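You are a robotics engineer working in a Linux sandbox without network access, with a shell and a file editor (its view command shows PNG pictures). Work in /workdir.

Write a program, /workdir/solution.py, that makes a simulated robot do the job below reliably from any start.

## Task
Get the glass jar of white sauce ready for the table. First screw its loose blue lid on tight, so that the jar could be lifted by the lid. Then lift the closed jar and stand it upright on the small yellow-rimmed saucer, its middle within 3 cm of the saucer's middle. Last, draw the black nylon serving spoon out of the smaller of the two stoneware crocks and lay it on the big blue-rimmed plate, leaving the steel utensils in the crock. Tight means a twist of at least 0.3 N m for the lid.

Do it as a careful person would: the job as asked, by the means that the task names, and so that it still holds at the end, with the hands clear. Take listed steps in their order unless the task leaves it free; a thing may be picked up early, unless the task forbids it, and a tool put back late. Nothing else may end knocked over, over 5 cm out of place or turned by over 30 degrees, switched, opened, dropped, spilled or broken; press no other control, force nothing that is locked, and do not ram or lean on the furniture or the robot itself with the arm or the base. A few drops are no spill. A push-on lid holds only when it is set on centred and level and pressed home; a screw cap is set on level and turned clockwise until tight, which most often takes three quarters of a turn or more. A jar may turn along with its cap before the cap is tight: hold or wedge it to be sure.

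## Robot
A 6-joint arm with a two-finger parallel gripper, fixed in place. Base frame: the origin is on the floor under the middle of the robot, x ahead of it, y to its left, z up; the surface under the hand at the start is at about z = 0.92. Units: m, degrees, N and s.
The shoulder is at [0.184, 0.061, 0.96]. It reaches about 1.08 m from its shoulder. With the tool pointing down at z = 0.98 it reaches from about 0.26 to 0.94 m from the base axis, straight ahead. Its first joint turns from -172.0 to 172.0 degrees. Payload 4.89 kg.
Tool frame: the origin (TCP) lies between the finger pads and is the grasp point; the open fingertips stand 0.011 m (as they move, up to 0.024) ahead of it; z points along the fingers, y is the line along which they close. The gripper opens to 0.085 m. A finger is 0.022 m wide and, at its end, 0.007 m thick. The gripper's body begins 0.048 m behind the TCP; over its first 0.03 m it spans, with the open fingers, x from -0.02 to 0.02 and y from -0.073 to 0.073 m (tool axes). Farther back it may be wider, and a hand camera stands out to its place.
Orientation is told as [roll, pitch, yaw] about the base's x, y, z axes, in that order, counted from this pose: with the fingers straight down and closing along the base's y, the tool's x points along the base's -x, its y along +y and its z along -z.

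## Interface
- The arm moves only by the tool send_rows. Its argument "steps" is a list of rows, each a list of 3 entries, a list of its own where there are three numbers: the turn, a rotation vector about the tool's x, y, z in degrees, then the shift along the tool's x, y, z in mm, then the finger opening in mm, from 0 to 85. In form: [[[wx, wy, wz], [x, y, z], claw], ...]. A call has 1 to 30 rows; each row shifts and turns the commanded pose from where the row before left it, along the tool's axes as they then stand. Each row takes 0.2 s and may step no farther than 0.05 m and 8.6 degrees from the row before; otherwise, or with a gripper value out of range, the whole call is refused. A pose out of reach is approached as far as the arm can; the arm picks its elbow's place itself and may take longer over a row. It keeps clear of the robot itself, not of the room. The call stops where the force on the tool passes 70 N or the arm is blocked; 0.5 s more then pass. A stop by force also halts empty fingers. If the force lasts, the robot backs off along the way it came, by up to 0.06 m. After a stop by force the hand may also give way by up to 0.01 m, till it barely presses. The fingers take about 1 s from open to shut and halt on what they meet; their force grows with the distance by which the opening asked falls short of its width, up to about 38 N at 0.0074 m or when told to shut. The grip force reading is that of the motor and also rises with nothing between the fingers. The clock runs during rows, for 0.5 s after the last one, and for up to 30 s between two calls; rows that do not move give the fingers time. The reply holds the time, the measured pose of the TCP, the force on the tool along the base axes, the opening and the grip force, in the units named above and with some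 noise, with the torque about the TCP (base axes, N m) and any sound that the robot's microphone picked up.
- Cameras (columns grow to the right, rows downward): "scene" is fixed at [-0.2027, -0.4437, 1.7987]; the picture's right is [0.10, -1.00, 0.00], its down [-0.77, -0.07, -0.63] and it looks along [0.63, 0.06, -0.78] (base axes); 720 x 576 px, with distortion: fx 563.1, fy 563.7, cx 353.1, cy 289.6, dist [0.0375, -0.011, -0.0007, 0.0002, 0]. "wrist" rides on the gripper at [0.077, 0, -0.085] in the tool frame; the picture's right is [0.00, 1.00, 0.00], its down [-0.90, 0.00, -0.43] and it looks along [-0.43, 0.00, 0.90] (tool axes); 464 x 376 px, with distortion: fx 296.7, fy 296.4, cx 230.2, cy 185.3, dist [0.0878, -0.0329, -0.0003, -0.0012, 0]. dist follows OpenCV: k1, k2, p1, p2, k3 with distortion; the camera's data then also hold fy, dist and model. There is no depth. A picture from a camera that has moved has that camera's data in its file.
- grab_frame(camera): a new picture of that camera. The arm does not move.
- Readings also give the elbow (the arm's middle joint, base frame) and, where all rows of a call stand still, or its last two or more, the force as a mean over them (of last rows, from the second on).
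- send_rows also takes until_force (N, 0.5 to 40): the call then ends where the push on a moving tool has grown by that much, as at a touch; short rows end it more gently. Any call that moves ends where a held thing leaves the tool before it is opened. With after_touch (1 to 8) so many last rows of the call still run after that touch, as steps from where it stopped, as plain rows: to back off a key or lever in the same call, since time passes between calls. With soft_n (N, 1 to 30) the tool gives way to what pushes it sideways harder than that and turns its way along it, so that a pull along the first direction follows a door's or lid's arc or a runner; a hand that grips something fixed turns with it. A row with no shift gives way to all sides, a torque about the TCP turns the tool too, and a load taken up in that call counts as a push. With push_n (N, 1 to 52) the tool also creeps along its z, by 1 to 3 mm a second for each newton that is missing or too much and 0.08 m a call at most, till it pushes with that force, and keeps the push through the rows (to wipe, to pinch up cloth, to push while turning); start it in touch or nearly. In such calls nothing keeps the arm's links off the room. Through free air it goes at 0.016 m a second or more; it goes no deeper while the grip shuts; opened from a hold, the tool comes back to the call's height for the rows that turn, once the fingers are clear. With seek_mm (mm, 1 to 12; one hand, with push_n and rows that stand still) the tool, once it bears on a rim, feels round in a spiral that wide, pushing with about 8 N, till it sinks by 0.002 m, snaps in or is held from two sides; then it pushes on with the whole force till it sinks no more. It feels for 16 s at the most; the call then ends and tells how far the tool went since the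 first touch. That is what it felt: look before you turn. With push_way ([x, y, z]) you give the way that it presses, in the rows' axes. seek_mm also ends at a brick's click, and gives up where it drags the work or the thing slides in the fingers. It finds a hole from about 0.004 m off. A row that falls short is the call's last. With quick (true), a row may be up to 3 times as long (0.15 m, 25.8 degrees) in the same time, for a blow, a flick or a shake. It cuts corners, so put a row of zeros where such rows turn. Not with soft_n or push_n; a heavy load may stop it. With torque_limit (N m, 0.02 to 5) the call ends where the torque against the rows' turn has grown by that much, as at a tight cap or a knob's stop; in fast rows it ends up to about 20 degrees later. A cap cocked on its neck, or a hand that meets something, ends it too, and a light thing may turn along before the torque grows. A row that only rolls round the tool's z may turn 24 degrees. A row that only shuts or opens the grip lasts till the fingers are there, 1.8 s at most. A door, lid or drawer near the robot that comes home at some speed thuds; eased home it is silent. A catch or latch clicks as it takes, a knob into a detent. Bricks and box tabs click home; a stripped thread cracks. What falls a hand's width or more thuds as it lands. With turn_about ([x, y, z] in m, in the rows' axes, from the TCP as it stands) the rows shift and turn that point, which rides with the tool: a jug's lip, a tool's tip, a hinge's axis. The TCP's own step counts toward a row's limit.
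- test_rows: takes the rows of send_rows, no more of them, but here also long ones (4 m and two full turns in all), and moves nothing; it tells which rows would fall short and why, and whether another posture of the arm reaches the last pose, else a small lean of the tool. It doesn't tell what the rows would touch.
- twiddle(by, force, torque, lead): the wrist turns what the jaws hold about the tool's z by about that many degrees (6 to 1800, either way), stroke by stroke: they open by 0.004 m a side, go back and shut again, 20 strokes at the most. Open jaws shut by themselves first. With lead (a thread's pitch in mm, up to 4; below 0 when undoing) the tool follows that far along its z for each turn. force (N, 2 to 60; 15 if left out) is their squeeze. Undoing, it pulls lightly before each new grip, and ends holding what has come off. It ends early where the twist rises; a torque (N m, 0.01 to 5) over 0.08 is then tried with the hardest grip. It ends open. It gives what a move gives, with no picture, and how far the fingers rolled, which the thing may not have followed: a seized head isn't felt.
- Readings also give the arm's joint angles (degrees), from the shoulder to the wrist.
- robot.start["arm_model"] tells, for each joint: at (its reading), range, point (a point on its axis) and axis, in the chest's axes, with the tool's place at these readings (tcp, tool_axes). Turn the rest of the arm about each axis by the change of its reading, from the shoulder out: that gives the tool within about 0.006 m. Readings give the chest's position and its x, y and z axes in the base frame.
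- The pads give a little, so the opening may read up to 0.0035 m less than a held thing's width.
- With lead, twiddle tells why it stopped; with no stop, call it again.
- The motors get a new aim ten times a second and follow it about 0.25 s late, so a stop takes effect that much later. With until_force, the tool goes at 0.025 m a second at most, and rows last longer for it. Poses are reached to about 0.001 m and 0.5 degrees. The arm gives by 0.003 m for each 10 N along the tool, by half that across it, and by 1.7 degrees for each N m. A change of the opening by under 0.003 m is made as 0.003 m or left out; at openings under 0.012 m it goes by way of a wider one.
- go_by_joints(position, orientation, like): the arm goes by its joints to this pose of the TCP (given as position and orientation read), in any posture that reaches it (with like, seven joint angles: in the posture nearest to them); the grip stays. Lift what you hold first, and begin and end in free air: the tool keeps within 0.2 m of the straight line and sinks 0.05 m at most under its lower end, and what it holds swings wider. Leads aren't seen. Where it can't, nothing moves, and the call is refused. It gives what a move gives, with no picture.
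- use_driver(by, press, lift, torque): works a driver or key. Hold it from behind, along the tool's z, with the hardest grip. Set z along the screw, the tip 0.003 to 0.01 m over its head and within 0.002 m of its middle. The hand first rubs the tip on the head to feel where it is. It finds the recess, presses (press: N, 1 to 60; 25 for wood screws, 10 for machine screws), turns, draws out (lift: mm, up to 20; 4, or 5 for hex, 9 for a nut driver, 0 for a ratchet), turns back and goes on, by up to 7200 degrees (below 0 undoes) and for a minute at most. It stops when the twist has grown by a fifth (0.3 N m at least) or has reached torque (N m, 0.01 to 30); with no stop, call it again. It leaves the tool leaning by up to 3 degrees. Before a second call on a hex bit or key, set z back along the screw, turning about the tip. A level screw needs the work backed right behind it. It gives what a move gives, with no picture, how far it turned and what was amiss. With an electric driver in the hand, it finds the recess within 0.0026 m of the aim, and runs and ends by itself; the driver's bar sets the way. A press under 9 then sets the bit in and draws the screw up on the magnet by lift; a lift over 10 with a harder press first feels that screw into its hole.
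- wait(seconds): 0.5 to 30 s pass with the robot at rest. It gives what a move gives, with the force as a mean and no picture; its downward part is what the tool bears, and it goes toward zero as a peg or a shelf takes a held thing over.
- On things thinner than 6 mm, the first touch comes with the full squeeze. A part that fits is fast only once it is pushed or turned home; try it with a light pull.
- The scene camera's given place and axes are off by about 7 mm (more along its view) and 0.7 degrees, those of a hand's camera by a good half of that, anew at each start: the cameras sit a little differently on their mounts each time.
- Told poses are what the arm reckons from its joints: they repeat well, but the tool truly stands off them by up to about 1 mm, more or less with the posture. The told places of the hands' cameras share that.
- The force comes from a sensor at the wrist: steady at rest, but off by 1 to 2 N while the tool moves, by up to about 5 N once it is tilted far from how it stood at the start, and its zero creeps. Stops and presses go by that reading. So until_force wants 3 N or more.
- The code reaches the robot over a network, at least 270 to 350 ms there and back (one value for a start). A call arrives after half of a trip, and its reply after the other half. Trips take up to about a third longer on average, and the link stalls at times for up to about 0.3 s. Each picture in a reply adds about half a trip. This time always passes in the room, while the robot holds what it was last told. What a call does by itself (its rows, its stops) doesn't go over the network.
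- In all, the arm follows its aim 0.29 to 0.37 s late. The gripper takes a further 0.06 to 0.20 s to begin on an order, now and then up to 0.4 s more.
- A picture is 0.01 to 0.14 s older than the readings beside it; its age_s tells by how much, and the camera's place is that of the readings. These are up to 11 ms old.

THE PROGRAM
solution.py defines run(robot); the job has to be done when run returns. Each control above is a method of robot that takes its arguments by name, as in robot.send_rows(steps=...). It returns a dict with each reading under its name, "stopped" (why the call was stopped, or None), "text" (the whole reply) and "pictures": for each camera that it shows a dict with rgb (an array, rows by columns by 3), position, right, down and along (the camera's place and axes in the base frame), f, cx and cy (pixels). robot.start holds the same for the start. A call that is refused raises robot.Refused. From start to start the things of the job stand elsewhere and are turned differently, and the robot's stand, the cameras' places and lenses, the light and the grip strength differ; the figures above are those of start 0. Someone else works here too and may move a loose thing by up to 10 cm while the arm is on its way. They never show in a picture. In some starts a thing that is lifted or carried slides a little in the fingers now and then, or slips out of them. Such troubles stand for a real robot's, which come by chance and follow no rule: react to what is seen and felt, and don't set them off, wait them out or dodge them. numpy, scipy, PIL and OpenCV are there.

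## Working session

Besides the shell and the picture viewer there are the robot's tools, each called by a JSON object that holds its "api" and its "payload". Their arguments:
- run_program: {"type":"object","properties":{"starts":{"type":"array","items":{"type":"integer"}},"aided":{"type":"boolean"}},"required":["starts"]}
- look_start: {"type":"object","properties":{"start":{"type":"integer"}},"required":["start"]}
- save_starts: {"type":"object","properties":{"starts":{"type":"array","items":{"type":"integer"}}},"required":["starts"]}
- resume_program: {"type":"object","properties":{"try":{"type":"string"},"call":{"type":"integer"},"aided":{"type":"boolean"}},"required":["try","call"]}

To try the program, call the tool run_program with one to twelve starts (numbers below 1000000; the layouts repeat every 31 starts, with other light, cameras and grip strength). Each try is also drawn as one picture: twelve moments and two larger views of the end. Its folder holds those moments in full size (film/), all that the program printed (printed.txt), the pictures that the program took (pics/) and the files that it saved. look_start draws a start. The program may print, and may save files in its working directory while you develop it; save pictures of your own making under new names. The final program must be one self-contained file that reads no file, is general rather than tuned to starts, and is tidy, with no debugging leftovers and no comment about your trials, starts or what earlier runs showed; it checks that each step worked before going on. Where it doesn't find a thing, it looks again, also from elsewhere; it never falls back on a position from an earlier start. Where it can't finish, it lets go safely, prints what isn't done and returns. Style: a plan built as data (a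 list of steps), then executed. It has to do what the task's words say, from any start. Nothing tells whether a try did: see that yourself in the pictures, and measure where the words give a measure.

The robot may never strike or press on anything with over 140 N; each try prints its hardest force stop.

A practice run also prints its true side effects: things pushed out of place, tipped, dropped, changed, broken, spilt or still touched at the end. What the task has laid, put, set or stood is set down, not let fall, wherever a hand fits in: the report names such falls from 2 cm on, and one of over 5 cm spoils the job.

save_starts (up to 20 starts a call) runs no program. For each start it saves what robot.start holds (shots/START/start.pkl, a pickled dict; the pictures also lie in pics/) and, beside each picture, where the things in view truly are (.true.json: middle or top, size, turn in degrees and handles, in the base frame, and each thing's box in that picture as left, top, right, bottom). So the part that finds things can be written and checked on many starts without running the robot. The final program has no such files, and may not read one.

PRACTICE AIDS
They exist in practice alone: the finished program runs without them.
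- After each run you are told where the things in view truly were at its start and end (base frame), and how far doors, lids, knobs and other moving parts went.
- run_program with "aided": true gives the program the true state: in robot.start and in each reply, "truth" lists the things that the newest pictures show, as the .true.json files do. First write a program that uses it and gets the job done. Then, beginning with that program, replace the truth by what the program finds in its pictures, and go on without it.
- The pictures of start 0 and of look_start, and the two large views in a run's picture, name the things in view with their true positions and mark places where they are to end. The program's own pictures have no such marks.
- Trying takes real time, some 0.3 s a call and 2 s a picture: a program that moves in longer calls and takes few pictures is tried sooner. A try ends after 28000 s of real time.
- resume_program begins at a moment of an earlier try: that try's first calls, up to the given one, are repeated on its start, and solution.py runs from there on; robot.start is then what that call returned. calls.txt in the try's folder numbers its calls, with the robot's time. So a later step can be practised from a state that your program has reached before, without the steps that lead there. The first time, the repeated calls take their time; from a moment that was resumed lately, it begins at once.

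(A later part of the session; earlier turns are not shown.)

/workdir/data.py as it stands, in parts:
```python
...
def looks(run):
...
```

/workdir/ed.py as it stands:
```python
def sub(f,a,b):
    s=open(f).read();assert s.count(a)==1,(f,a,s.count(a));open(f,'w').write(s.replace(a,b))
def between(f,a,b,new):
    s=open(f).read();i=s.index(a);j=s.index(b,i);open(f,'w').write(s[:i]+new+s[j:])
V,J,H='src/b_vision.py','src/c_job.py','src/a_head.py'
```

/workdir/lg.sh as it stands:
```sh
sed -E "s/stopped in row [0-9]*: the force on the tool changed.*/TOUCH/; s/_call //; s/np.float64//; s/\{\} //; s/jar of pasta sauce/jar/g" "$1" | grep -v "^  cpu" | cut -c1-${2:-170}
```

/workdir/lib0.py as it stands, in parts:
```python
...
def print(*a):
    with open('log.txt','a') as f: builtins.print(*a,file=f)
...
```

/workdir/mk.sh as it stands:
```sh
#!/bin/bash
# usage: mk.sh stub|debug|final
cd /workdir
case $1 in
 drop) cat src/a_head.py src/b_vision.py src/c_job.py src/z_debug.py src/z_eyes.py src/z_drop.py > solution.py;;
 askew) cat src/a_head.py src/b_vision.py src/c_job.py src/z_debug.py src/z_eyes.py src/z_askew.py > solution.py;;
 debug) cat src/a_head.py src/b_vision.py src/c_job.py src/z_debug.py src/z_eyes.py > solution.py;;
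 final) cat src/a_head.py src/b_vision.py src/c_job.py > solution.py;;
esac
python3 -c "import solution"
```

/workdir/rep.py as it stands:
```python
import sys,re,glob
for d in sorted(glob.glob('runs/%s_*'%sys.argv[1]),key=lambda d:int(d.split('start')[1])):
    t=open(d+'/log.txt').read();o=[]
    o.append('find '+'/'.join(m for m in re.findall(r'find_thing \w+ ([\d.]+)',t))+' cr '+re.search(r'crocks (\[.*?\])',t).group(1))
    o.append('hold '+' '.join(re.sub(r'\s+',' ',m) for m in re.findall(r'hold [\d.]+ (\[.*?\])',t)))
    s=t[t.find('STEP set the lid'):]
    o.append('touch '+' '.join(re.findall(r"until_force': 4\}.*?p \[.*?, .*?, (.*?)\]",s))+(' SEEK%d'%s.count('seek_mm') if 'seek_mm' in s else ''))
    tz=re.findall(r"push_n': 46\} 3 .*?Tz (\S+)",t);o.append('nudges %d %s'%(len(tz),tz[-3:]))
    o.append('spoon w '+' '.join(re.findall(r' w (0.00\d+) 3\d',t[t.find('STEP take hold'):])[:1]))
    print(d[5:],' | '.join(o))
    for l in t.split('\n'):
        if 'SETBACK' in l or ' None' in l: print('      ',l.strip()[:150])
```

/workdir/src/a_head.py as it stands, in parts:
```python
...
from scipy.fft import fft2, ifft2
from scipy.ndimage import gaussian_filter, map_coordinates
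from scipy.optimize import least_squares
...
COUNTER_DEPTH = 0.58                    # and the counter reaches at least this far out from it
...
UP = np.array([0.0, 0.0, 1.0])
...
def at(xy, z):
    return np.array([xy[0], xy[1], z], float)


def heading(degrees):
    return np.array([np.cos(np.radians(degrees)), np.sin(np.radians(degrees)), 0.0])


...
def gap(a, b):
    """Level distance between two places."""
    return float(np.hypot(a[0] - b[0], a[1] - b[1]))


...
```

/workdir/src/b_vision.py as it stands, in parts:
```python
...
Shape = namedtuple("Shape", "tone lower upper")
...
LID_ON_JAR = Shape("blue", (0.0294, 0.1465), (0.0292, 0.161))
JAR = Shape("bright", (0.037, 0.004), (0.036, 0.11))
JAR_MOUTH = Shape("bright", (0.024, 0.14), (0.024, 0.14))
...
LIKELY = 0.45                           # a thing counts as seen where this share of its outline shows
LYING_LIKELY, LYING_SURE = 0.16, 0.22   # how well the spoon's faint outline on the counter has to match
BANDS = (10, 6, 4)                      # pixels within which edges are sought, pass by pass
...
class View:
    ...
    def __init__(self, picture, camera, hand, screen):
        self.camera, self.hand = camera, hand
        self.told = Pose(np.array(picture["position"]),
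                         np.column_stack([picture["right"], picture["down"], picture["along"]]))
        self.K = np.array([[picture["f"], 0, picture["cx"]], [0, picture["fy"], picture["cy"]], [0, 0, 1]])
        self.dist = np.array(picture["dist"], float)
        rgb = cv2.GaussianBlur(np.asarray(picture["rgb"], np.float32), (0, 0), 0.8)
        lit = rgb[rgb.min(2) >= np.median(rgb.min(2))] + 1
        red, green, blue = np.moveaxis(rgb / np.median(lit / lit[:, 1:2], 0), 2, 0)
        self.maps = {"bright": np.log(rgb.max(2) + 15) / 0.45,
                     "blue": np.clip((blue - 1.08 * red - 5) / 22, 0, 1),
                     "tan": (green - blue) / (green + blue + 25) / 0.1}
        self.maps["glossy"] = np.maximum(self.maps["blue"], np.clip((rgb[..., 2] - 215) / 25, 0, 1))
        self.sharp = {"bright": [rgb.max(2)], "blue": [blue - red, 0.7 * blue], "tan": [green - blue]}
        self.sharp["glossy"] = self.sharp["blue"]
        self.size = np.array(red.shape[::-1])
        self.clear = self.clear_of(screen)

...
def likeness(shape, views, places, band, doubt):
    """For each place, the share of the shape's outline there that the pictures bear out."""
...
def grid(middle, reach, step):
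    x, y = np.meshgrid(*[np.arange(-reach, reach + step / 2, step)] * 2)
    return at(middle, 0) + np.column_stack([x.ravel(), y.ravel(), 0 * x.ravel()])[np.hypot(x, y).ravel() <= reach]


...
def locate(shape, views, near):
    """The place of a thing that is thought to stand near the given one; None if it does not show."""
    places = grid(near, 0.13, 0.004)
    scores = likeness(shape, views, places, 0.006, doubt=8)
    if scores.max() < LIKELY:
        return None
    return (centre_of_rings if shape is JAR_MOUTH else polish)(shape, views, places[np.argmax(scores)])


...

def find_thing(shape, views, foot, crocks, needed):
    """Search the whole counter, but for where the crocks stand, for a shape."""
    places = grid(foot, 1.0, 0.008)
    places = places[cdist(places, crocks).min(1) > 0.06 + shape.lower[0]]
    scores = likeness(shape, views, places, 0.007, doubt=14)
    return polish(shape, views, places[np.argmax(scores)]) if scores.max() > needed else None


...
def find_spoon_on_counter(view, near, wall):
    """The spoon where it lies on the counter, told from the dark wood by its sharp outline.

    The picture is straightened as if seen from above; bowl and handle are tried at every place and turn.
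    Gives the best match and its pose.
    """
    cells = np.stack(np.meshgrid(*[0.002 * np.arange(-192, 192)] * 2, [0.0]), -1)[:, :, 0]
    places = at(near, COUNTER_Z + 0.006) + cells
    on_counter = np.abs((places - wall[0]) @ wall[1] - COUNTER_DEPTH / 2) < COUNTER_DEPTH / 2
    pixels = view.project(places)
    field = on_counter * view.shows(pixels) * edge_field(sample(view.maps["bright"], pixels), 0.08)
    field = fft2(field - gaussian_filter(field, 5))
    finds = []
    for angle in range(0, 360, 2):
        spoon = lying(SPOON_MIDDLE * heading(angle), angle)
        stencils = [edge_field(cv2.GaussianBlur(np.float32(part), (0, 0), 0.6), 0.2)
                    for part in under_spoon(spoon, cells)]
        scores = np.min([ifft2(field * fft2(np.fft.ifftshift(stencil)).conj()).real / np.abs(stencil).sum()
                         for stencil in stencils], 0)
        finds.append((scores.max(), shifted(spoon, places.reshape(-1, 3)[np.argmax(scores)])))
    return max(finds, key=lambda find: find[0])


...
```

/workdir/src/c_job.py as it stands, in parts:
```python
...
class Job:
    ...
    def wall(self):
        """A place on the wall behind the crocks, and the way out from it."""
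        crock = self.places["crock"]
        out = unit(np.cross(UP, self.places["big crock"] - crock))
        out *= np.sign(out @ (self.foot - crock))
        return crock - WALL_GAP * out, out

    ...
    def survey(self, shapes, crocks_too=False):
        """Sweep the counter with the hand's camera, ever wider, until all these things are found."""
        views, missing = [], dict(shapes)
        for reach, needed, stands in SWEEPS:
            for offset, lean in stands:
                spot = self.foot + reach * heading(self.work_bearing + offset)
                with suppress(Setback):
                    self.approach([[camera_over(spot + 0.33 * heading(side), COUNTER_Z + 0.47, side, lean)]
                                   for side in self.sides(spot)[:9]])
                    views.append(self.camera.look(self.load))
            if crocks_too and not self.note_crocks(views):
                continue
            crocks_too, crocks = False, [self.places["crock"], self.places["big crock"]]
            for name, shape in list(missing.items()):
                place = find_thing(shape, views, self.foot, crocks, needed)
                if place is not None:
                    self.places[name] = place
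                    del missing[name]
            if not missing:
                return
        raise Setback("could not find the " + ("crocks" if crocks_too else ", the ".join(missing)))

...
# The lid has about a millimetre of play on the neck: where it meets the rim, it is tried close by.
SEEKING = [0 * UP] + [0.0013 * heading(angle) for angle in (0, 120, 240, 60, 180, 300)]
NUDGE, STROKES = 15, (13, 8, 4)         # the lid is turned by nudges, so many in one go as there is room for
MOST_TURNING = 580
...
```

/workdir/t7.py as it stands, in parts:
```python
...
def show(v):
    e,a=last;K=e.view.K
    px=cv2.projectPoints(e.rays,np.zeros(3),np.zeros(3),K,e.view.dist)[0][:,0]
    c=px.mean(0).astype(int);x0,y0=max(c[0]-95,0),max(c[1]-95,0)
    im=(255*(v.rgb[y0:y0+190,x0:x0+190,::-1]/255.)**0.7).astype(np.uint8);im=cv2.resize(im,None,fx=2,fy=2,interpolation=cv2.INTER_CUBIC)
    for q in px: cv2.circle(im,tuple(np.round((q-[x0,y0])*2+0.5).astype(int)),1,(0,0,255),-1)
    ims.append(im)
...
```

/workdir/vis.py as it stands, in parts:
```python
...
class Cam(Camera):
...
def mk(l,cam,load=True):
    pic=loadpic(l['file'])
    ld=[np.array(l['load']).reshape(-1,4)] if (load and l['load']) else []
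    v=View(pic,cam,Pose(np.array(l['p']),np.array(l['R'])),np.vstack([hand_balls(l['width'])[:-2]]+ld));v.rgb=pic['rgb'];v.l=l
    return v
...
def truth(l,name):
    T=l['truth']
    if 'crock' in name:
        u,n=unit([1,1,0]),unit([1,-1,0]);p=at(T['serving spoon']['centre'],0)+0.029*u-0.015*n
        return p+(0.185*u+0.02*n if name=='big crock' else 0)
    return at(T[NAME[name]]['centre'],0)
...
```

```bash
cd /workdir && cat > /tmp/e2.py <<'EOF'
from ed import *
sub(V,'JAR = Shape("bright", (0.037, 0.004), (0.036, 0.11))','JAR = Shape("labelled", (0.037, 0.004), (0.036, 0.11))     # its label has dark print and a blue side')
sub(V,'''        self.sharp = {"bright": [rgb.max(2)], "blue": [blue - red, 0.7 * blue], "tan": [green - blue]}
        self.sharp["glossy"] = self.sharp["blue"]
''','''        self.maps["labelled"] = grey_closing(self.maps["bright"], 5) + 2 * self.maps["blue"]
        self.sharp = {"bright": [rgb.max(2)], "blue": [blue - red, 0.7 * blue], "tan": [green - blue]}
        self.sharp.update(glossy=self.sharp["blue"], labelled=self.sharp["bright"])
''')
sub(H,'from scipy.ndimage import gaussian_filter, map_coordinates','from scipy.ndimage import gaussian_filter, grey_closing, map_coordinates')
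sub(V,'''def find_thing(shape, views, foot, crocks, needed):
    """Search the whole counter, but for where the crocks stand, for a shape."""
    places = grid(foot, 1.0, 0.008)
    places = places[cdist(places, crocks).min(1) > 0.06 + shape.lower[0]]
''','''def on_counter(places, wall):
    return np.abs((places - wall[0]) @ wall[1] - COUNTER_DEPTH / 2) < COUNTER_DEPTH / 2


def find_thing(shape, views, foot, wall, crocks, needed):
    """Search the whole counter, but for where the crocks stand, for a shape."""
    places = grid(foot, 1.0, 0.008)
    places = places[on_counter(places, wall) & (cdist(places, crocks).min(1) > 0.06 + shape.lower[0])]
''')
sub(V,'''    on_counter = np.abs((places - wall[0]) @ wall[1] - COUNTER_DEPTH / 2) < COUNTER_DEPTH / 2
''','')
sub(V,'field = on_counter * view.shows','field = on_counter(places, wall) * view.shows')
sub(J,'find_thing(shape, views, self.foot, crocks, needed)','find_thing(shape, views, self.foot, self.wall(), crocks, needed)')
sub(V,'''    """The place of a thing that is thought to stand near the given one; None if it does not show."""
    places = grid(near, 0.13, 0.004)
    scores = likeness(shape, views, places, 0.006, doubt=8)
    if scores.max() < LIKELY:
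        return None
    return (centre_of_rings if shape is JAR_MOUTH else polish)(shape, views, places[np.argmax(scores)])''','''    """The place of a thing that is thought to stand near the given one; None if it does not show."""
    places = grid(near, 0.13, 0.004)
    scores = likeness(shape, views, places, 0.006, doubt=8)
    if scores.max() < LIKELY:
        return None
    best = np.argmax(scores + STAYING * (np.linalg.norm(places - at(near, 0), axis=1) < 0.007))
    return (centre_of_rings if shape is JAR_MOUTH else polish)(shape, views, places[best])''')
sub(V,'LYING_LIKELY, LYING_SURE =','STAYING = 0.06                          # a new place has to fit better by this much than the old one\nLYING_LIKELY, LYING_SURE =')
sub(J,'''SEEKING = [0 * UP] + [0.0013 * heading(angle) for angle in (0, 120, 240, 60, 180, 300)]''',
'''SEEKING = ([0 * UP] + [0.0013 * heading(angle) for angle in (0, 120, 240, 60, 180, 300)]
           + [0.0025 * heading(angle) for angle in range(30, 390, 108)]
           + [0.0025 * heading(angle) for angle in range(84, 390, 72)][:0])''')
between(J,'SEEKING = (','NUDGE, STROKES','''SEEKING = [radius * heading(360 * step * k / count)
           for radius, count, step in ((0, 1, 0), (0.0013, 7, 3), (0.0026, 11, 4)) for k in range(count)]
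''')
EOF
PYTHONPATH=. python3 /tmp/e2.py; cat > t33.py <<'EOF'
# close-range jar finder: both tones
from vis import *
import glob
from multiprocessing import Pool
runs={}
for f in sorted(glob.glob('runs/0[23]*/looks.jsonl')):
    r=f.split('/')[1];runs[r.split('start')[1]]=r
def one(r):
    try: L=[l for l in looks(r) if 'set_lid_on_jar' in l['stack'] and l['stack'][0] in('sight','confirm')]
    except Exception as e: return []
    out=[]
    for l in L[:4]:
        cam=Cam();cam.mount=np.array(l['mount']);v=mk(l,cam);t=truth(l,'jar');row=[r,l['file'][-13:-10],l['stack'][0]]
        for sh in (JAR._replace(tone='bright'),JAR):
            for off in (0.001,0.05):
                p=locate(sh,[v],t+off*heading(40));row.append(99 if p is None else round(1000*gap(p,t),1))
            row.append(round(likeness(sh,[v],grid(t,0.005,0.002),0.006,8).max(),2))
        out.append(row)
    return out
if __name__=='__main__':
    with Pool(2) as p: R=sum(p.map(one,list(runs.values())),[])
    for kind in ('sight','confirm'):
        a=np.array([x[3:] for x in R if x[2]==kind]);print(kind,len(a))
        for i,nm in enumerate(['bright near','bright moved','score','label near','label moved','score']): print('  ',nm,'median %.2f'%np.median(a[:,i]),np.sort(a[:,i])[:5] if nm=='score' else np.sort(a[:,i])[-6:])
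EOF
OMP_NUM_THREADS=1 python3 t33.py
```

```text
sight 89
   bright near median 3.20 [4.5 4.5 4.6 4.6 5.  5.9]
   bright moved median 3.10 [4.6 5.2 5.5 7.5 7.6 9.9]
   score median 0.80 [0.78 0.78 0.78 0.79 0.79]
   label near median 2.80 [4.4 4.5 4.5 4.5 4.7 4.9]
   label moved median 3.00 [4.5 4.5 4.6 4.6 4.9 7.5]
   score median 0.80 [0.78 0.79 0.8  0.8  0.8 ]
confirm 39
   bright near median 2.30 [3.5 3.6 3.8 4.  4.1 4.8]
   bright moved median 2.30 [ 3.7  3.9  4.1  4.5  4.8 29.5]
   score median 0.83 [0.68 0.81 0.81 0.82 0.82]
   label near median 2.40 [3.5 3.6 3.9 4.2 4.5 4.8]
   label moved median 2.30 [3.5 3.6 3.8 3.8 3.9 4.5]
   score median 0.83 [0.7  0.82 0.82 0.82 0.83]
```

```bash
cd /workdir && cat > /tmp/e3.py <<'EOF'
from ed import *
between(J,'# The lid has about a millimetre','NUDGE, STROKES','''# The lid has about a millimetre of play on the neck: where it meets the rim, it is tried along a spiral.
SEEKING = [0.00075 * np.sqrt(k) * heading(137.5 * k) for k in range(18)]
''')
EOF
PYTHONPATH=. python3 /tmp/e3.py; ./mk.sh debug; ./lg.sh runs/032_start94/log.txt 170 | sed -n '/STEP lift the jar/,/STEP check the jar/p' | grep -v "approach\|look" | head -50
```

```text
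STEP lift the jar
    11 t 196.7 p [0.2012, -0.5874, 1.1631] F [-0.4, 0.4, 0.5] Tz -0.04 w 0.0851 0.1 j7 24.8
     moved jar [0.488, -0.444, 0.999] [0.492, -0.443, 0.999] -3.0 0
     moved lid [0.488, -0.444, 1.075] [0.492, -0.443, 1.075] -151.0 0
      locate SAUCER 0.80 [ 0.2316 -0.5393] err [ 0.6 -0.3]
    10 t 200.5 p [0.4624, -0.5008, 1.1617] F [-0.3, 0.8, 0.7] Tz -0.04 w 0.0851 0.0 j7 49.6
      locate LID_ON_JAR 0.80 [ 0.4927 -0.4439] err [ 0.7 -0.9]
    11 t 204.6 p [0.4931, -0.4455, 1.1128] F [-0.6, 0.2, -0.3] Tz -0.01 w 0.0851 0.0 j7 -12.1
      locate LID_ON_JAR 0.81 [ 0.4928 -0.4438] err [ 0.8 -0.8]
    burden   t 206.9 p [0.4931, -0.4455, 1.1129] F [-0.3, 0.3, -0.1] Tz -0.01 w 0.0851 0.0 j7 -12.1
    {'until_force': 6} 13 t 210.5 p [0.4928, -0.4459, 1.0763] F [-0.5, 0.4, 0.5] Tz -0.01 w 0.0851 0.0 j7 -12.1
    1 t 213.0 p [0.4931, -0.4455, 1.0766] F [0.5, 0.8, 0.3] Tz -0.02 w 0.0595 23.6 j7 -12.0
    5 t 215.0 p [0.4933, -0.4456, 1.1141] F [-0.3, 1.1, -6.7] Tz -0.02 w 0.0595 23.5 j7 -12.0
    burden   t 216.8 p [0.4934, -0.4457, 1.1139] F [-0.4, 1.3, -6.9] Tz -0.02 w 0.0595 23.4 j7 -12.0
STEP stand the jar on the saucer
    17 t 219.9 p [0.3631, -0.5096, 1.1146] F [0.6, 0.4, 0.0] Tz -0.03 w 0.0 16.1 j7 -12.7 stopped in row 9: the held thing left the tool; the commanded pose is now the me
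SETBACK Setback('the held thing slipped out of the fingers')
    1 t 221.1 p [0.3632, -0.5095, 1.1147] F [0.3, 0.9, 0.3] Tz -0.01 w 0.0 15.4 j7 -12.7
    1 t 223.5 p [0.3632, -0.5096, 1.1147] F [0.3, 0.5, 0.3] Tz -0.02 w 0.0851 0.1 j7 -12.7
    2 t 224.9 p [0.3632, -0.5096, 1.13] F [-0.6, 0.5, 0.4] Tz -0.03 w 0.0851 0.1 j7 -12.7
STEP lift the jar
    6 t 227.4 p [0.2625, -0.5922, 1.1627] F [-0.4, 1.0, 1.0] Tz -0.02 w 0.0851 0.1 j7 -22.3
     moved jar [0.492, -0.443, 0.999] [0.417, -0.486, 0.999] -9.0 0
     moved lid [0.492, -0.443, 1.075] [0.417, -0.486, 1.075] -157.0 0
      locate SAUCER 0.80 [ 0.2313 -0.5395] err [ 0.3 -0.5]
    10 t 231.2 p [0.5241, -0.4964, 1.1629] F [-0.8, -0.1, 0.8] Tz -0.04 w 0.0851 0.1 j7 1.0
      locate LID_ON_JAR 0.81 [ 0.4196 -0.4871] err [ 2.6 -1.1]
    5 t 234.1 p [0.4503, -0.5395, 1.1636] F [-0.5, 0.9, 0.8] Tz -0.02 w 0.0851 0.1 j7 -5.9
      locate LID_ON_JAR 0.80 [ 0.4178 -0.4874] err [ 0.8 -1.4]
    4 t 236.7 p [0.4178, -0.4875, 1.1144] F [-0.7, 0.3, 0.8] Tz -0.01 w 0.0848 0.0 j7 -13.1
      locate LID_ON_JAR 0.81 [ 0.4173 -0.487 ] err [ 0.3 -1. ]
    burden   t 239.0 p [0.4178, -0.4876, 1.1144] F [-0.6, 0.4, 1.0] Tz -0.01 w 0.0848 0.1 j7 -13.0
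    {'until_force': 6} 13 t 242.6 p [0.4179, -0.4877, 1.0777] F [-0.4, 0.2, 0.9] Tz 0.0 w 0.0848 0.1 j7 -13.0
    1 t 245.1 p [0.4177, -0.4878, 1.0781] F [-0.3, -0.2, 0.9] Tz -0.02 w 0.0595 23.4 j7 -13.0
    5 t 247.1 p [0.4181, -0.4872, 1.1153] F [-0.1, 0.2, -6.0] Tz -0.03 w 0.0595 23.8 j7 -13.1
    burden   t 248.9 p [0.4181, -0.4873, 1.1153] F [-0.2, 0.1, -6.1] Tz -0.03 w 0.0595 23.4 j7 -13.1
STEP stand the jar on the saucer
    13 t 252.8 p [0.2306, -0.5394, 1.1154] F [0.5, 0.7, -5.9] Tz -0.03 w 0.0595 23.2 j7 -13.5
     moved jar [0.417, -0.486, 0.999] [0.229, -0.538, 1.036] -28.0 1
     moved lid [0.417, -0.486, 1.075] [0.23, -0.538, 1.112] -176.0 1
      locate SAUCER 0.70 [ 0.2315 -0.5392] err [ 0.5 -0.2]
    {'until_force': 5} 22 t 257.7 p [0.2308, -0.5395, 1.0862] F [-0.6, 0.1, -4.7] Tz -0.02 w 0.0595 23.3 j7 -13.5 TOUCH
    1 t 259.3 p [0.2306, -0.5395, 1.0862] F [-0.1, 0.2, 0.3] Tz -0.02 w 0.0851 0.1 j7 -13.7
    3 t 260.9 p [0.2306, -0.5395, 1.1303] F [-0.3, 1.1, 0.5] Tz -0.02 w 0.0851 0.1 j7 -13.7
STEP check the jar on the saucer
```

{"api": "run_program", "payload": {"starts": [80,100,101,102,103,104,105,106,107,108,109,110], "aided": true}}

```text
start 80: the program ran to its end; ended at 315 s after 196 calls; force stops 0; side effects: none; picture: runs/033_start80/film.png
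truly, at the start (base frame, m): jar of pasta sauce middle [0.364, -0.544, 0.999], turned -75.0 degrees; saucer middle [0.244, -0.672, 0.929], turned -57.0 degrees; serving spoon middle [0.685, -0.626, 1.077], turned -130.0 degrees; dinner plate middle [0.467, -0.218, 0.932], turned 146.0 degrees
truly, at the end (base frame, m): jar of pasta sauce middle [0.244, -0.673, 1.006], turned -105.0 degrees; saucer middle [0.244, -0.672, 0.929], turned -57.0 degrees; serving spoon middle [0.418, -0.2, 0.946], turned -21.0 degrees; dinner plate middle [0.467, -0.218, 0.932], turned 146.0 degrees; slotted turner middle [0.672, -0.576, 1.073], turned 115.0 degrees; slotted turner middle [0.814, -0.511, 1.092], turned -150.0 degrees; spatula middle [0.855, -0.449, 1.069], turned 29.0 degrees; serving spoon middle [0.719, -0.586, 1.064], turned -2.0 degrees; big stoneware crock middle [0.84, -0.479, 1.023], turned 135.0 degrees; small stoneware crock middle [0.695, -0.596, 1.016], turned 134.0 degrees
stand the jar on the saucer: the held thing slipped out of the fingers
Done: the closed jar stands on the saucer and the black spoon lies on the plate.

start 100: the program ran to its end; ended at 410 s after 231 calls; force stops 0; side effects: none; picture: runs/033_start100/film.png
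truly, at the start (base frame, m): jar of pasta sauce middle [0.418, -0.441, 0.999], turned 106.0 degrees; saucer middle [0.392, -0.617, 0.929], turned 49.0 degrees; serving spoon middle [0.649, -0.59, 1.077], turned -130.0 degrees; dinner plate middle [0.643, -0.092, 0.932], turned 135.0 degrees; lid middle [0.325, -0.24, 0.927], turned 135.0 degrees
truly, at the end (base frame, m): jar of pasta sauce middle [0.393, -0.618, 1.006], turned 82.0 degrees; saucer middle [0.392, -0.617, 0.929], turned 49.0 degrees; serving spoon middle [0.613, -0.074, 0.948], turned -12.0 degrees; dinner plate middle [0.643, -0.092, 0.932], turned 135.0 degrees; spatula middle [0.82, -0.413, 1.069], turned 29.0 degrees; slotted turner middle [0.778, -0.475, 1.092], turned -150.0 degrees; big stoneware crock middle [0.805, -0.444, 1.023], turned 135.0 degrees; slotted turner middle [0.636, -0.54, 1.073], turned 116.0 degrees; serving spoon middle [0.682, -0.548, 1.064], turned 0.0 degrees
truly, parts that move: sink-side top drawer slides from 0 (shut) to 420 (open) mm: 0 at the start, 0 to 0 on the way, 0 at the end
set the lid on the jar: the lid does not go over the jar's neck
Done: the closed jar stands on the saucer and the black spoon lies on the plate.

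start 101: the program ran to its end; ended at 312 s after 220 calls; force stops 0; side effects: none; picture: runs/033_start101/film.png
truly, at the start (base frame, m): jar of pasta sauce middle [0.317, -0.489, 0.999], turned 5.0 degrees; saucer middle [0.048, -0.564, 0.929], turned -95.0 degrees; serving spoon middle [0.614, -0.626, 1.077], turned -130.0 degrees; dinner plate middle [0.576, -0.16, 0.932], turned 135.0 degrees; lid middle [0.257, -0.308, 0.927], turned 135.0 degrees; slotted turner middle [0.6, -0.576, 1.073], turned 117.0 degrees; poppy mug middle [0.649, -0.626, 1.473], turned -135.0 degrees
truly, at the end (base frame, m): jar of pasta sauce middle [0.05, -0.564, 1.006], turned -41.0 degrees; saucer middle [0.048, -0.564, 0.929], turned -95.0 degrees; serving spoon middle [0.553, -0.148, 0.948], turned -22.0 degrees; dinner plate middle [0.576, -0.16, 0.932], turned 135.0 degrees; spatula middle [0.785, -0.449, 1.07], turned 29.0 degrees; slotted turner middle [0.743, -0.511, 1.092], turned -150.0 degrees; big stoneware crock middle [0.769, -0.479, 1.023], turned 135.0 degrees; slotted turner middle [0.6, -0.576, 1.073], turned 116.0 degrees; serving spoon middle [0.647, -0.584, 1.064], turned 0.0 degrees; small stoneware crock middle [0.624, -0.595, 1.016], turned 135.0 degrees
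truly, parts that move: sink-side top drawer slides from 0 (shut) to 420 (open) mm: 0 at the start, 0 to 0 on the way, 0 at the end
Done: the closed jar stands on the saucer and the black spoon lies on the plate.

start 102: the program ran to its end; ended at 307 s after 174 calls; force stops 0; side effects: none; picture: runs/033_start102/film.png
truly, at the start (base frame, m): jar of pasta sauce middle [0.508, -0.392, 0.999], turned 2.0 degrees; saucer middle [0.095, -0.531, 0.929], turned -87.0 degrees; serving spoon middle [0.649, -0.661, 1.077], turned -130.0 degrees; dinner plate middle [0.61, -0.197, 0.932], turned 135.0 degrees; lid middle [0.291, -0.345, 0.927], turned 135.0 degrees
truly, at the end (base frame, m): jar of pasta sauce middle [0.094, -0.532, 1.006], turned -57.0 degrees; saucer middle [0.095, -0.531, 0.929], turned -87.0 degrees; serving spoon middle [0.577, -0.18, 0.948], turned -25.0 degrees; dinner plate middle [0.61, -0.197, 0.932], turned 135.0 degrees; spatula middle [0.82, -0.484, 1.069], turned 29.0 degrees; slotted turner middle [0.778, -0.546, 1.092], turned -150.0 degrees; big stoneware crock middle [0.805, -0.515, 1.023], turned 135.0 degrees; slotted turner middle [0.635, -0.611, 1.073], turned 116.0 degrees; serving spoon middle [0.682, -0.619, 1.064], turned 0.0 degrees; small stoneware crock middle [0.659, -0.631, 1.016], turned 135.0 degrees; coral pattern mug middle [0.899, -0.446, 1.473], turned -134.0 degrees
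Done: the closed jar stands on the saucer and the black spoon lies on the plate.

start 103: the program ran to its end; ended at 305 s after 184 calls; force stops 0; side effects: none; picture: runs/033_start103/film.png
truly, at the start (base frame, m): jar of pasta sauce middle [0.444, -0.573, 0.999], turned -122.0 degrees; saucer middle [0.236, -0.703, 0.929], turned 17.0 degrees; serving spoon middle [0.72, -0.661, 1.077], turned -130.0 degrees; dinner plate middle [0.529, -0.371, 0.932], turned 39.0 degrees; lid middle [0.285, -0.469, 0.927], turned 135.0 degrees
truly, at the end (base frame, m): jar of pasta sauce middle [0.236, -0.702, 1.006], turned -156.0 degrees; saucer middle [0.236, -0.703, 0.929], turned 17.0 degrees; serving spoon middle [0.514, -0.35, 0.948], turned -55.0 degrees; dinner plate middle [0.529, -0.371, 0.932], turned 39.0 degrees; slotted turner middle [0.706, -0.611, 1.073], turned 117.0 degrees; serving spoon middle [0.753, -0.62, 1.064], turned -1.0 degrees; slotted turner middle [0.849, -0.547, 1.092], turned -149.0 degrees; small stoneware crock middle [0.73, -0.631, 1.016], turned 135.0 degrees; spatula middle [0.891, -0.484, 1.069], turned 29.0 degrees; big stoneware crock middle [0.875, -0.515, 1.023], turned 135.0 degrees; poppy mug middle [0.755, -0.662, 1.473], turned -135.0 degrees
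Done: the closed jar stands on the saucer and the black spoon lies on the plate.

start 104: the program ran to its end; ended at 304 s after 178 calls; force stops 0; side effects: none; picture: runs/033_start104/film.png
truly, at the start (base frame, m): jar of pasta sauce middle [0.487, -0.45, 0.999], turned 6.0 degrees; saucer middle [0.366, -0.717, 0.929], turned 9.0 degrees; serving spoon middle [0.685, -0.626, 1.077], turned -130.0 degrees; dinner plate middle [0.573, -0.185, 0.932], turned -39.0 degrees
truly, at the end (base frame, m): jar of pasta sauce middle [0.368, -0.716, 1.006], turned -28.0 degrees; saucer middle [0.366, -0.717, 0.929], turned 9.0 degrees; serving spoon middle [0.546, -0.173, 0.948], turned -26.0 degrees; dinner plate middle [0.573, -0.185, 0.932], turned -39.0 degrees; spatula middle [0.855, -0.449, 1.069], turned 29.0 degrees; slotted turner middle [0.814, -0.512, 1.092], turned -149.0 degrees; slotted turner middle [0.671, -0.576, 1.073], turned 116.0 degrees; big stoneware crock middle [0.84, -0.479, 1.023], turned 135.0 degrees; serving spoon middle [0.718, -0.584, 1.064], turned -1.0 degrees; small stoneware crock middle [0.694, -0.595, 1.016], turned 135.0 degrees
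truly, parts that move: hot tap turns from 0 (shut) to 80 (open) degrees: 0 at the start, 0 to 0 on the way, 0 at the end; blind cord pull turns from -1 (shut) to 40 (open) degrees: 0 at the start, 0 to 0 on the way, 0 at the end; tap spout turns from -45 (shut) to 45 (open) degrees: 0 at the start, 0 to 0 on the way, 0 at the end
Done: the closed jar stands on the saucer and the black spoon lies on the plate.

start 105: the program ran to its end; ended at 296 s after 177 calls; force stops 0; side effects: none; picture: runs/033_start105/film.png
truly, at the start (base frame, m): jar of pasta sauce middle [0.293, -0.381, 0.999], turned -48.0 degrees; saucer middle [0.185, -0.697, 0.929], turned -56.0 degrees; serving spoon middle [0.649, -0.661, 1.077], turned -130.0 degrees; dinner plate middle [0.537, -0.257, 0.932], turned -87.0 degrees
truly, at the end (base frame, m): jar of pasta sauce middle [0.188, -0.697, 1.006], turned -97.0 degrees; saucer middle [0.185, -0.697, 0.929], turned -56.0 degrees; serving spoon middle [0.51, -0.248, 0.948], turned -35.0 degrees; dinner plate middle [0.537, -0.257, 0.932], turned -87.0 degrees; spatula middle [0.82, -0.484, 1.069], turned 29.0 degrees; slotted turner middle [0.778, -0.545, 1.092], turned -150.0 degrees; slotted turner middle [0.635, -0.611, 1.073], turned 115.0 degrees; big stoneware crock middle [0.805, -0.515, 1.023], turned 135.0 degrees; serving spoon middle [0.682, -0.618, 1.064], turned 0.0 degrees; small stoneware crock middle [0.659, -0.631, 1.016], turned 135.0 degrees
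truly, parts that move: sink-side top drawer slides from 0 (shut) to 420 (open) mm: 0 at the start, 0 to 0 on the way, 0 at the end; blind cord pull turns from -1 (shut) to 40 (open) degrees: 0 at the start, 0 to 0 on the way, 0 at the end
Done: the closed jar stands on the saucer and the black spoon lies on the plate.

start 106: the program ran to its end; ended at 294 s after 202 calls; force stops 0; side effects: none; picture: runs/033_start106/film.png
truly, at the start (base frame, m): jar of pasta sauce middle [0.462, -0.537, 0.999], turned 6.0 degrees; saucer middle [0.313, -0.619, 0.929], turned -43.0 degrees; serving spoon middle [0.685, -0.626, 1.077], turned -130.0 degrees; dinner plate middle [0.631, -0.255, 0.932], turned 44.0 degrees; lid middle [0.265, -0.371, 0.927], turned 135.0 degrees
truly, at the end (base frame, m): saucer middle [0.313, -0.619, 0.929], turned -43.0 degrees; serving spoon middle [0.6, -0.238, 0.948], turned -5.0 degrees; dinner plate middle [0.631, -0.255, 0.932], turned 44.0 degrees; spatula middle [0.855, -0.449, 1.069], turned 29.0 degrees; slotted turner middle [0.813, -0.51, 1.092], turned -151.0 degrees; big stoneware crock middle [0.84, -0.479, 1.023], turned 135.0 degrees; slotted turner middle [0.671, -0.575, 1.073], turned 116.0 degrees; small stoneware crock middle [0.695, -0.596, 1.016], turned 135.0 degrees; poppy mug middle [0.824, -0.52, 1.473], turned -133.0 degrees
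truly, parts that move: hot tap turns from 0 (shut) to 80 (open) degrees: 0 at the start, 0 to 0 on the way, 0 at the end
Done: the closed jar stands on the saucer and the black spoon lies on the plate.

start 107: the program ran to its end; ended at 331 s after 215 calls; force stops 0; side effects: none; picture: runs/033_start107/film.png
truly, at the start (base frame, m): jar of pasta sauce middle [0.383, -0.59, 0.999], turned 59.0 degrees; saucer middle [0.056, -0.633, 0.929], turned 130.0 degrees; serving spoon middle [0.649, -0.661, 1.077], turned -130.0 degrees; dinner plate middle [0.524, -0.284, 0.932], turned 13.0 degrees
truly, at the end (base frame, m): jar of pasta sauce middle [0.058, -0.634, 1.006], turned 18.0 degrees; saucer middle [0.056, -0.633, 0.929], turned 130.0 degrees; serving spoon middle [0.502, -0.265, 0.948], turned -34.0 degrees; dinner plate middle [0.524, -0.284, 0.932], turned 13.0 degrees; slotted turner middle [0.635, -0.611, 1.073], turned 116.0 degrees; slotted turner middle [0.778, -0.545, 1.092], turned -150.0 degrees; spatula middle [0.82, -0.484, 1.07], turned 29.0 degrees; serving spoon middle [0.682, -0.618, 1.064], turned 0.0 degrees; big stoneware crock middle [0.805, -0.515, 1.023], turned 135.0 degrees; small stoneware crock middle [0.659, -0.631, 1.016], turned 135.0 degrees
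truly, parts that move: sink-side top drawer slides from 0 (shut) to 420 (open) mm: 0 at the start, 0 to 0 on the way, 0 at the end; blind cord pull turns from -1 (shut) to 40 (open) degrees: 0 at the start, 0 to 0 on the way, 0 at the end
stand the jar on the saucer: the held thing slipped out of the fingers
Done: the closed jar stands on the saucer and the black spoon lies on the plate.

start 108: the program ran to its end; ended at 291 s after 174 calls; force stops 0; side effects: none; picture: runs/033_start108/film.png
truly, at the start (base frame, m): jar of pasta sauce middle [0.439, -0.388, 0.999], turned -130.0 degrees; saucer middle [0.086, -0.614, 0.929], turned -162.0 degrees; serving spoon middle [0.579, -0.661, 1.077], turned -130.0 degrees; dinner plate middle [0.532, -0.204, 0.932], turned 135.0 degrees
truly, at the end (base frame, m): jar of pasta sauce middle [0.086, -0.613, 1.006], turned 172.0 degrees; saucer middle [0.086, -0.614, 0.929], turned -162.0 degrees; serving spoon middle [0.505, -0.188, 0.948], turned -30.0 degrees; dinner plate middle [0.532, -0.204, 0.932], turned 135.0 degrees; spatula middle [0.749, -0.484, 1.069], turned 29.0 degrees; slotted turner middle [0.707, -0.545, 1.092], turned -150.0 degrees; big stoneware crock middle [0.734, -0.515, 1.023], turned 135.0 degrees; slotted turner middle [0.564, -0.611, 1.074], turned 115.0 degrees; serving spoon middle [0.611, -0.619, 1.064], turned 0.0 degrees; small stoneware crock middle [0.588, -0.631, 1.016], turned 135.0 degrees; coral pattern mug middle [0.829, -0.446, 1.473], turned -134.0 degrees
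truly, parts that move: sink-side top drawer slides from 0 (shut) to 420 (open) mm: 0 at the start, 0 to 0 on the way, 0 at the end; blind cord pull turns from -1 (shut) to 40 (open) degrees: 0 at the start, 0 to 0 on the way, 0 at the end
Done: the closed jar stands on the saucer and the black spoon lies on the plate.

start 109: the program ran to its end; ended at 327 s after 195 calls; force stops 0; side effects: none; picture: runs/033_start109/film.png
truly, at the start (base frame, m): jar of pasta sauce middle [0.48, -0.53, 0.999], turned -120.0 degrees; saucer middle [0.226, -0.679, 0.929], turned 14.0 degrees; serving spoon middle [0.649, -0.661, 1.077], turned -130.0 degrees; dinner plate middle [0.594, -0.212, 0.932], turned 135.0 degrees; lid middle [0.276, -0.361, 0.927], turned 135.0 degrees
truly, at the end (base frame, m): jar of pasta sauce middle [0.227, -0.678, 1.006], turned -158.0 degrees; saucer middle [0.226, -0.679, 0.929], turned 14.0 degrees; serving spoon middle [0.574, -0.201, 0.948], turned -27.0 degrees; dinner plate middle [0.594, -0.212, 0.932], turned 135.0 degrees; spatula middle [0.82, -0.484, 1.069], turned 29.0 degrees; slotted turner middle [0.778, -0.546, 1.092], turned -150.0 degrees; big stoneware crock middle [0.805, -0.515, 1.023], turned 135.0 degrees; slotted turner middle [0.635, -0.611, 1.073], turned 116.0 degrees; serving spoon middle [0.682, -0.619, 1.064], turned -1.0 degrees; small stoneware crock middle [0.659, -0.631, 1.016], turned 135.0 degrees
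truly, parts that move: sink-side top drawer slides from 0 (shut) to 420 (open) mm: 0 at the start, 0 to 0 on the way, 0 at the end; blind cord pull turns from -1 (shut) to 40 (open) degrees: 0 at the start, 0 to 0 on the way, 0 at the end; hot tap turns from 0 (shut) to 80 (open) degrees: 0 at the start, 0 to 0 on the way, 0 at the end
Done: the closed jar stands on the saucer and the black spoon lies on the plate.

start 110: the program ran to its end; ended at 301 s after 169 calls; force stops 0; side effects: none; picture: runs/033_start110/film.png
truly, at the start (base frame, m): jar of pasta sauce middle [0.269, -0.463, 0.999], turned -136.0 degrees; saucer middle [0.243, -0.724, 0.929], turned -150.0 degrees; serving spoon middle [0.614, -0.626, 1.077], turned -130.0 degrees; dinner plate middle [0.585, -0.151, 0.932], turned 135.0 degrees; lid middle [0.267, -0.299, 0.927], turned 135.0 degrees
truly, at the end (base frame, m): jar of pasta sauce middle [0.243, -0.723, 1.006], turned -160.0 degrees; saucer middle [0.243, -0.724, 0.929], turned -150.0 degrees; serving spoon middle [0.542, -0.138, 0.948], turned -22.0 degrees; dinner plate middle [0.585, -0.151, 0.932], turned 135.0 degrees; spatula middle [0.785, -0.449, 1.069], turned 29.0 degrees; slotted turner middle [0.743, -0.512, 1.092], turned -149.0 degrees; big stoneware crock middle [0.769, -0.479, 1.023], turned 135.0 degrees; slotted turner middle [0.6, -0.576, 1.073], turned 116.0 degrees; serving spoon middle [0.647, -0.585, 1.064], turned -1.0 degrees; coral pattern mug middle [0.864, -0.411, 1.473], turned -134.0 degrees; small stoneware crock middle [0.624, -0.595, 1.016], turned 135.0 degrees
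truly, parts that move: sink-side top drawer slides from 0 (shut) to 420 (open) mm: 0 at the start, 0 to 0 on the way, 0 at the end; blind cord pull turns from -1 (shut) to 40 (open) degrees: 0 at the start, 0 to 0 on the way, 0 at the end
Done: the closed jar stands on the saucer and the black spoon lies on the plate.
```

```bash
cd /workdir && python3 rep.py 033 | cut -c1-230;  ./lg.sh runs/033_start100/log.txt 150 | sed -n '/STEP set the lid/,/SETBACK/p' | grep -E "locate|hold|TOUCH|moved" | sed -E 's/Tz.*TOUCH/T/' | head -50; grep -E "moved (jar|lid)" runs/033_start106/log.txt | tail -3;  grep -E "mount" runs/033_start100/log.txt
```

```text
033_start80 find 0.85/0.69/0.69/0.85 cr [0.56 0.53] | hold [ 0.9 -0. 5.1] [ 0.4 -0.5 7.2] [ 0.7 -0. 7.2] | touch 1.0992 1.0918 | nudges 19 ['0.35', '0.51', '0.44'] | spoon w 
       SETBACK Setback('the held thing slipped out of the fingers')
033_start100 find 0.86/0.64/0.75/0.83 cr [0.68 0.61] | hold [ -4.1 0.7 -27.7] [ -4.9 1.1 -27. ] [ 0.6 -0.4 7.5] [ 1. -0.5 7.3] [ 1.2 -0.5 7.3] | touch 1.0954 1.0955 1.0957 1.0957 1.0954 1.0957 1.0957 1.0954 1.0956 1.0954 1.0955 1.
       SETBACK Setback("the lid does not go over the jar's neck")
033_start101 find 0.70/0.89/0.71/0.83 cr [0.66 0.59] | hold [0.2 0.5 7.4] [0.2 0.1 7.7] [0.4 0.2 7.7] | touch 1.0997 1.0921 | nudges 19 ['0.34', '0.46', '0.49'] | spoon w 0.0043
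033_start102 find 0.86/0.82/0.94/0.85 cr [0.69 0.64] | hold [-0.1 -0.6 7.6] [ 0.4 -0.7 7.4] [ 0.3 -0.6 7.4] | touch 1.0994 1.0918 | nudges 19 ['0.29', '0.46', '0.54'] | spoon w 
033_start103 find 0.90/0.74/0.68/0.85 cr [0.71 0.62] | hold [-0.2 0.4 6.9] [-0. 0.6 7.1] [-0.4 0.4 7.1] | touch 1.0991 1.0916 | nudges 19 ['0.3', '0.53', '0.6'] | spoon w 
033_start104 find 0.84/0.64/0.92/0.81 cr [0.59 0.59] | hold [-0.4 -0.2 7.2] [-0. 0.1 7.3] [0.1 0. 7.3] | touch 1.0993 1.0916 | nudges 19 ['0.28', '0.55', '0.58'] | spoon w 
033_start105 find 0.88/0.82/0.88/0.78 cr [0.66 0.64] | hold [-0.8 0.2 -0.2] [-0.7 -0.4 0.1] [-0.7 0.9 0.1] | touch 1.098 1.0844 | nudges 20 ['0.35', '0.44', '0.56'] | spoon w 
033_start106 find 0.84/0.80/0.90/0.86 cr [0.67 0.69] | hold [-0.5 0.3 7. ] [0. 0.9 7.1] [-0.4 0.7 7.1] | touch 1.0991 1.0992 1.0991 1.0992 1.0916 | nudges 19 ['0.34', '0.57', '0.62'] | spoon w 0.0044
033_start107 find 0.86/0.80/0.70/0.87 cr [0.66 0.65] | hold [ 1.1 -1.5 3.7] [ 0.4 -1.5 6.3] [ 0.5 -1.4 6.3] | touch 1.0983 1.0908 | nudges 19 ['0.33', '0.44', '0.57'] | spoon w 
       SETBACK Setback('the held thing slipped out of the fingers')
033_start108 find 0.85/0.82/0.94/0.80 cr [0.69 0.59] | hold [0.6 0.7 7.5] [0.8 0.5 7.7] [0.9 0.9 7.7] | touch 1.0997 1.0925 | nudges 19 ['0.28', '0.42', '0.57'] | spoon w 
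033_start109 find 0.87/0.85/0.92/0.84 cr [0.59 0.62] | hold [-0.5 0.9 7.3] [-0.2 1. 7.1] [0.3 1.1 7.1] | touch 1.0991 1.0916 | nudges 19 ['0.33', '0.57', '0.63'] | spoon w 
033_start110 find 0.88/0.67/0.84/0.72 cr [0.73 0.64] | hold [-0.2 0.9 6.6] [0.5 0.6 6.7] [0.6 0.7 6.7] | touch 1.0987 1.0914 | nudges 19 ['0.36', '0.49', '0.65'] | spoon w 
     moved lid [0.325, -0.241, 0.927] [0.469, -0.482, 1.175] 137.0 13
      locate JAR 0.80 [ 0.418  -0.4375] err [0.  3.5]
      locate JAR_MOUTH 0.77 [ 0.4172 -0.4403] err [-0.8  0.7]
      hold 0.53 [ -4.1   0.7 -27.7] err [-2.3  1.   2.1]
     moved lid [0.467, -0.482, 1.175] [0.414, -0.439, 1.149] 137.0 3
      locate JAR 0.83 [ 0.4166 -0.4384] err [-1.4  2.6]
    {'until_force': 4} 30 t 90.8 p [0.4166, -0.4349, 1.0954] F [0.1, 0.1, 1.2] T
     moved lid [0.414, -0.439, 1.149] [0.418, -0.436, 1.119] 137.0 3
      hold 0.55 [ -4.9   1.1 -27. ] err [-3.2  0.9  3.6]
    {'until_force': 4} 25 t 94.7 p [0.4128, -0.4366, 1.0955] F [0.2, 0.0, 0.4] T
    {'until_force': 4} 25 t 98.0 p [0.4128, -0.4378, 1.0957] F [-0.1, -0.5, 1.3] T
    {'until_force': 4} 25 t 101.1 p [0.4124, -0.439, 1.0957] F [0.1, -0.5, 0.8] T
    {'until_force': 4} 25 t 104.2 p [0.4143, -0.4369, 1.0954] F [-0.1, 0.1, 0.0] T
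    {'until_force': 4} 25 t 107.4 p [0.4109, -0.437, 1.0957] F [-0.2, 0.0, 0.6] T
    {'until_force': 4} 25 t 110.6 p [0.4145, -0.4395, 1.0957] F [-0.4, 0.3, 0.7] T
    {'until_force': 4} 25 t 113.8 p [0.4122, -0.4357, 1.0954] F [-0.1, 0.1, 0.5] T
    {'until_force': 4} 25 t 116.8 p [0.412, -0.44, 1.0956] F [-0.5, -0.1, 0.4] T
    {'until_force': 4} 25 t 120.1 p [0.4149, -0.4372, 1.0954] F [0.3, 0.4, -0.2] T
    {'until_force': 4} 25 t 123.1 p [0.4107, -0.437, 1.0955] F [-0.1, -0.1, 0.9] T
    {'until_force': 4} 25 t 126.4 p [0.4143, -0.4396, 1.0958] F [-0.8, 0.2, 1.2] T
    {'until_force': 4} 25 t 129.6 p [0.4132, -0.4355, 1.0954] F [-0.1, -0.3, 0.1] T
    {'until_force': 4} 25 t 132.9 p [0.4111, -0.4389, 1.0955] F [-0.1, -0.1, 0.9] T
    {'until_force': 4} 25 t 136.1 p [0.4149, -0.4383, 1.0953] F [0.0, 0.0, 0.0] T
    {'until_force': 4} 25 t 139.2 p [0.4113, -0.4356, 1.0953] F [0.6, 0.1, 0.8] T
    {'until_force': 4} 25 t 142.5 p [0.4124, -0.4408, 1.0958] F [0.3, -0.1, 1.3] T
    {'until_force': 4} 25 t 145.7 p [0.415, -0.436, 1.0955] F [0.2, 0.3, 0.7] T
    {'until_force': 4} 25 t 148.8 p [0.4102, -0.4367, 1.0955] F [-0.2, -0.1, 1.2] T
     moved lid [0.328, -0.24, 0.927] [0.461, -0.479, 1.139] 137.0 10
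      locate JAR 0.80 [ 0.4171 -0.4431] err [-0.9 -2.1]
     moved lid [0.461, -0.479, 1.139] [0.461, -0.482, 1.139] 137.0 10
      locate JAR_MOUTH 0.76 [ 0.4173 -0.4405] err [-0.7  0.5]
      hold 0.85 [ 0.6 -0.4  7.5] err [ 0.3 -0.4  0.1]
     moved lid [0.461, -0.482, 1.139] [0.419, -0.441, 1.112] 137.0 0
      locate JAR 0.84 [ 0.4167 -0.4387] err [-1.3  2.3]
    {'until_force': 4} 15 t 212.1 p [0.4215, -0.4374, 1.0993] F [0.4, 0.1, 0.2] T
     moved lid [0.419, -0.441, 1.112] [0.421, -0.438, 1.085] 137.0 0
      hold 0.86 [ 1.  -0.5  7.3] err [1.1 0.3 0. ]
    {'until_force': 4} 10 t 216.5 p [0.4177, -0.4405, 1.0918] F [-0.4, 1.1, 0.1] T
     moved lid [0.421, -0.438, 1.085] [0.418, -0.441, 1.078] 137.0 0
      hold 0.86 [ 1.2 -0.5  7.3] err [ 1.8 -0.3  0.5]
      locate LID_ON_JAR 0.80 [ 0.417  -0.4403] err [ 0.  -0.3]
      locate LID_ON_JAR 0.81 [ 0.4174 -0.4405] err [ 0.4 -0.5]
    {'until_force': 5} 30 t 233.0 p [0.4177, -0.4406, 1.0362] F [-0.5, 0.1, 0.4] T
      locate LID_ON_JAR 0.80 [ 0.4168 -0.4397] err [-1.2  1.3]
      locate LID_ON_JAR 0.81 [ 0.4161 -0.4399] err [-1.9  1.1]
    {'until_force': 5} 30 t 278.0 p [0.4172, -0.4402, 1.0338] F [0.2, 0.6, 0.5] T
     moved jar [0.418, -0.441, 0.999] [0.414, -0.438, 0.999] 93.0 0
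     moved lid [0.418, -0.441, 1.075] [0.414, -0.438, 1.074] -147.0 0
      locate SAUCER 0.80 [ 0.3918 -0.617 ] err [-0.2  0. ]
      locate LID_ON_JAR 0.80 [ 0.4135 -0.438 ] err [-0.5  0. ]
     moved lid [0.465, -0.536, 1.074] [0.314, -0.62, 1.112] 160.0 1
     moved jar of pasta sauce [0.315, -0.619, 1.037] [0.316, -0.619, 1.006] -21.0 0
     moved lid [0.314, -0.62, 1.112] [0.316, -0.619, 1.082] 160.0 0
      mount [-0.3  0.7 -2.5] [ 0.18 -0.3  -0.33] err [-0.2 -0.3]
```

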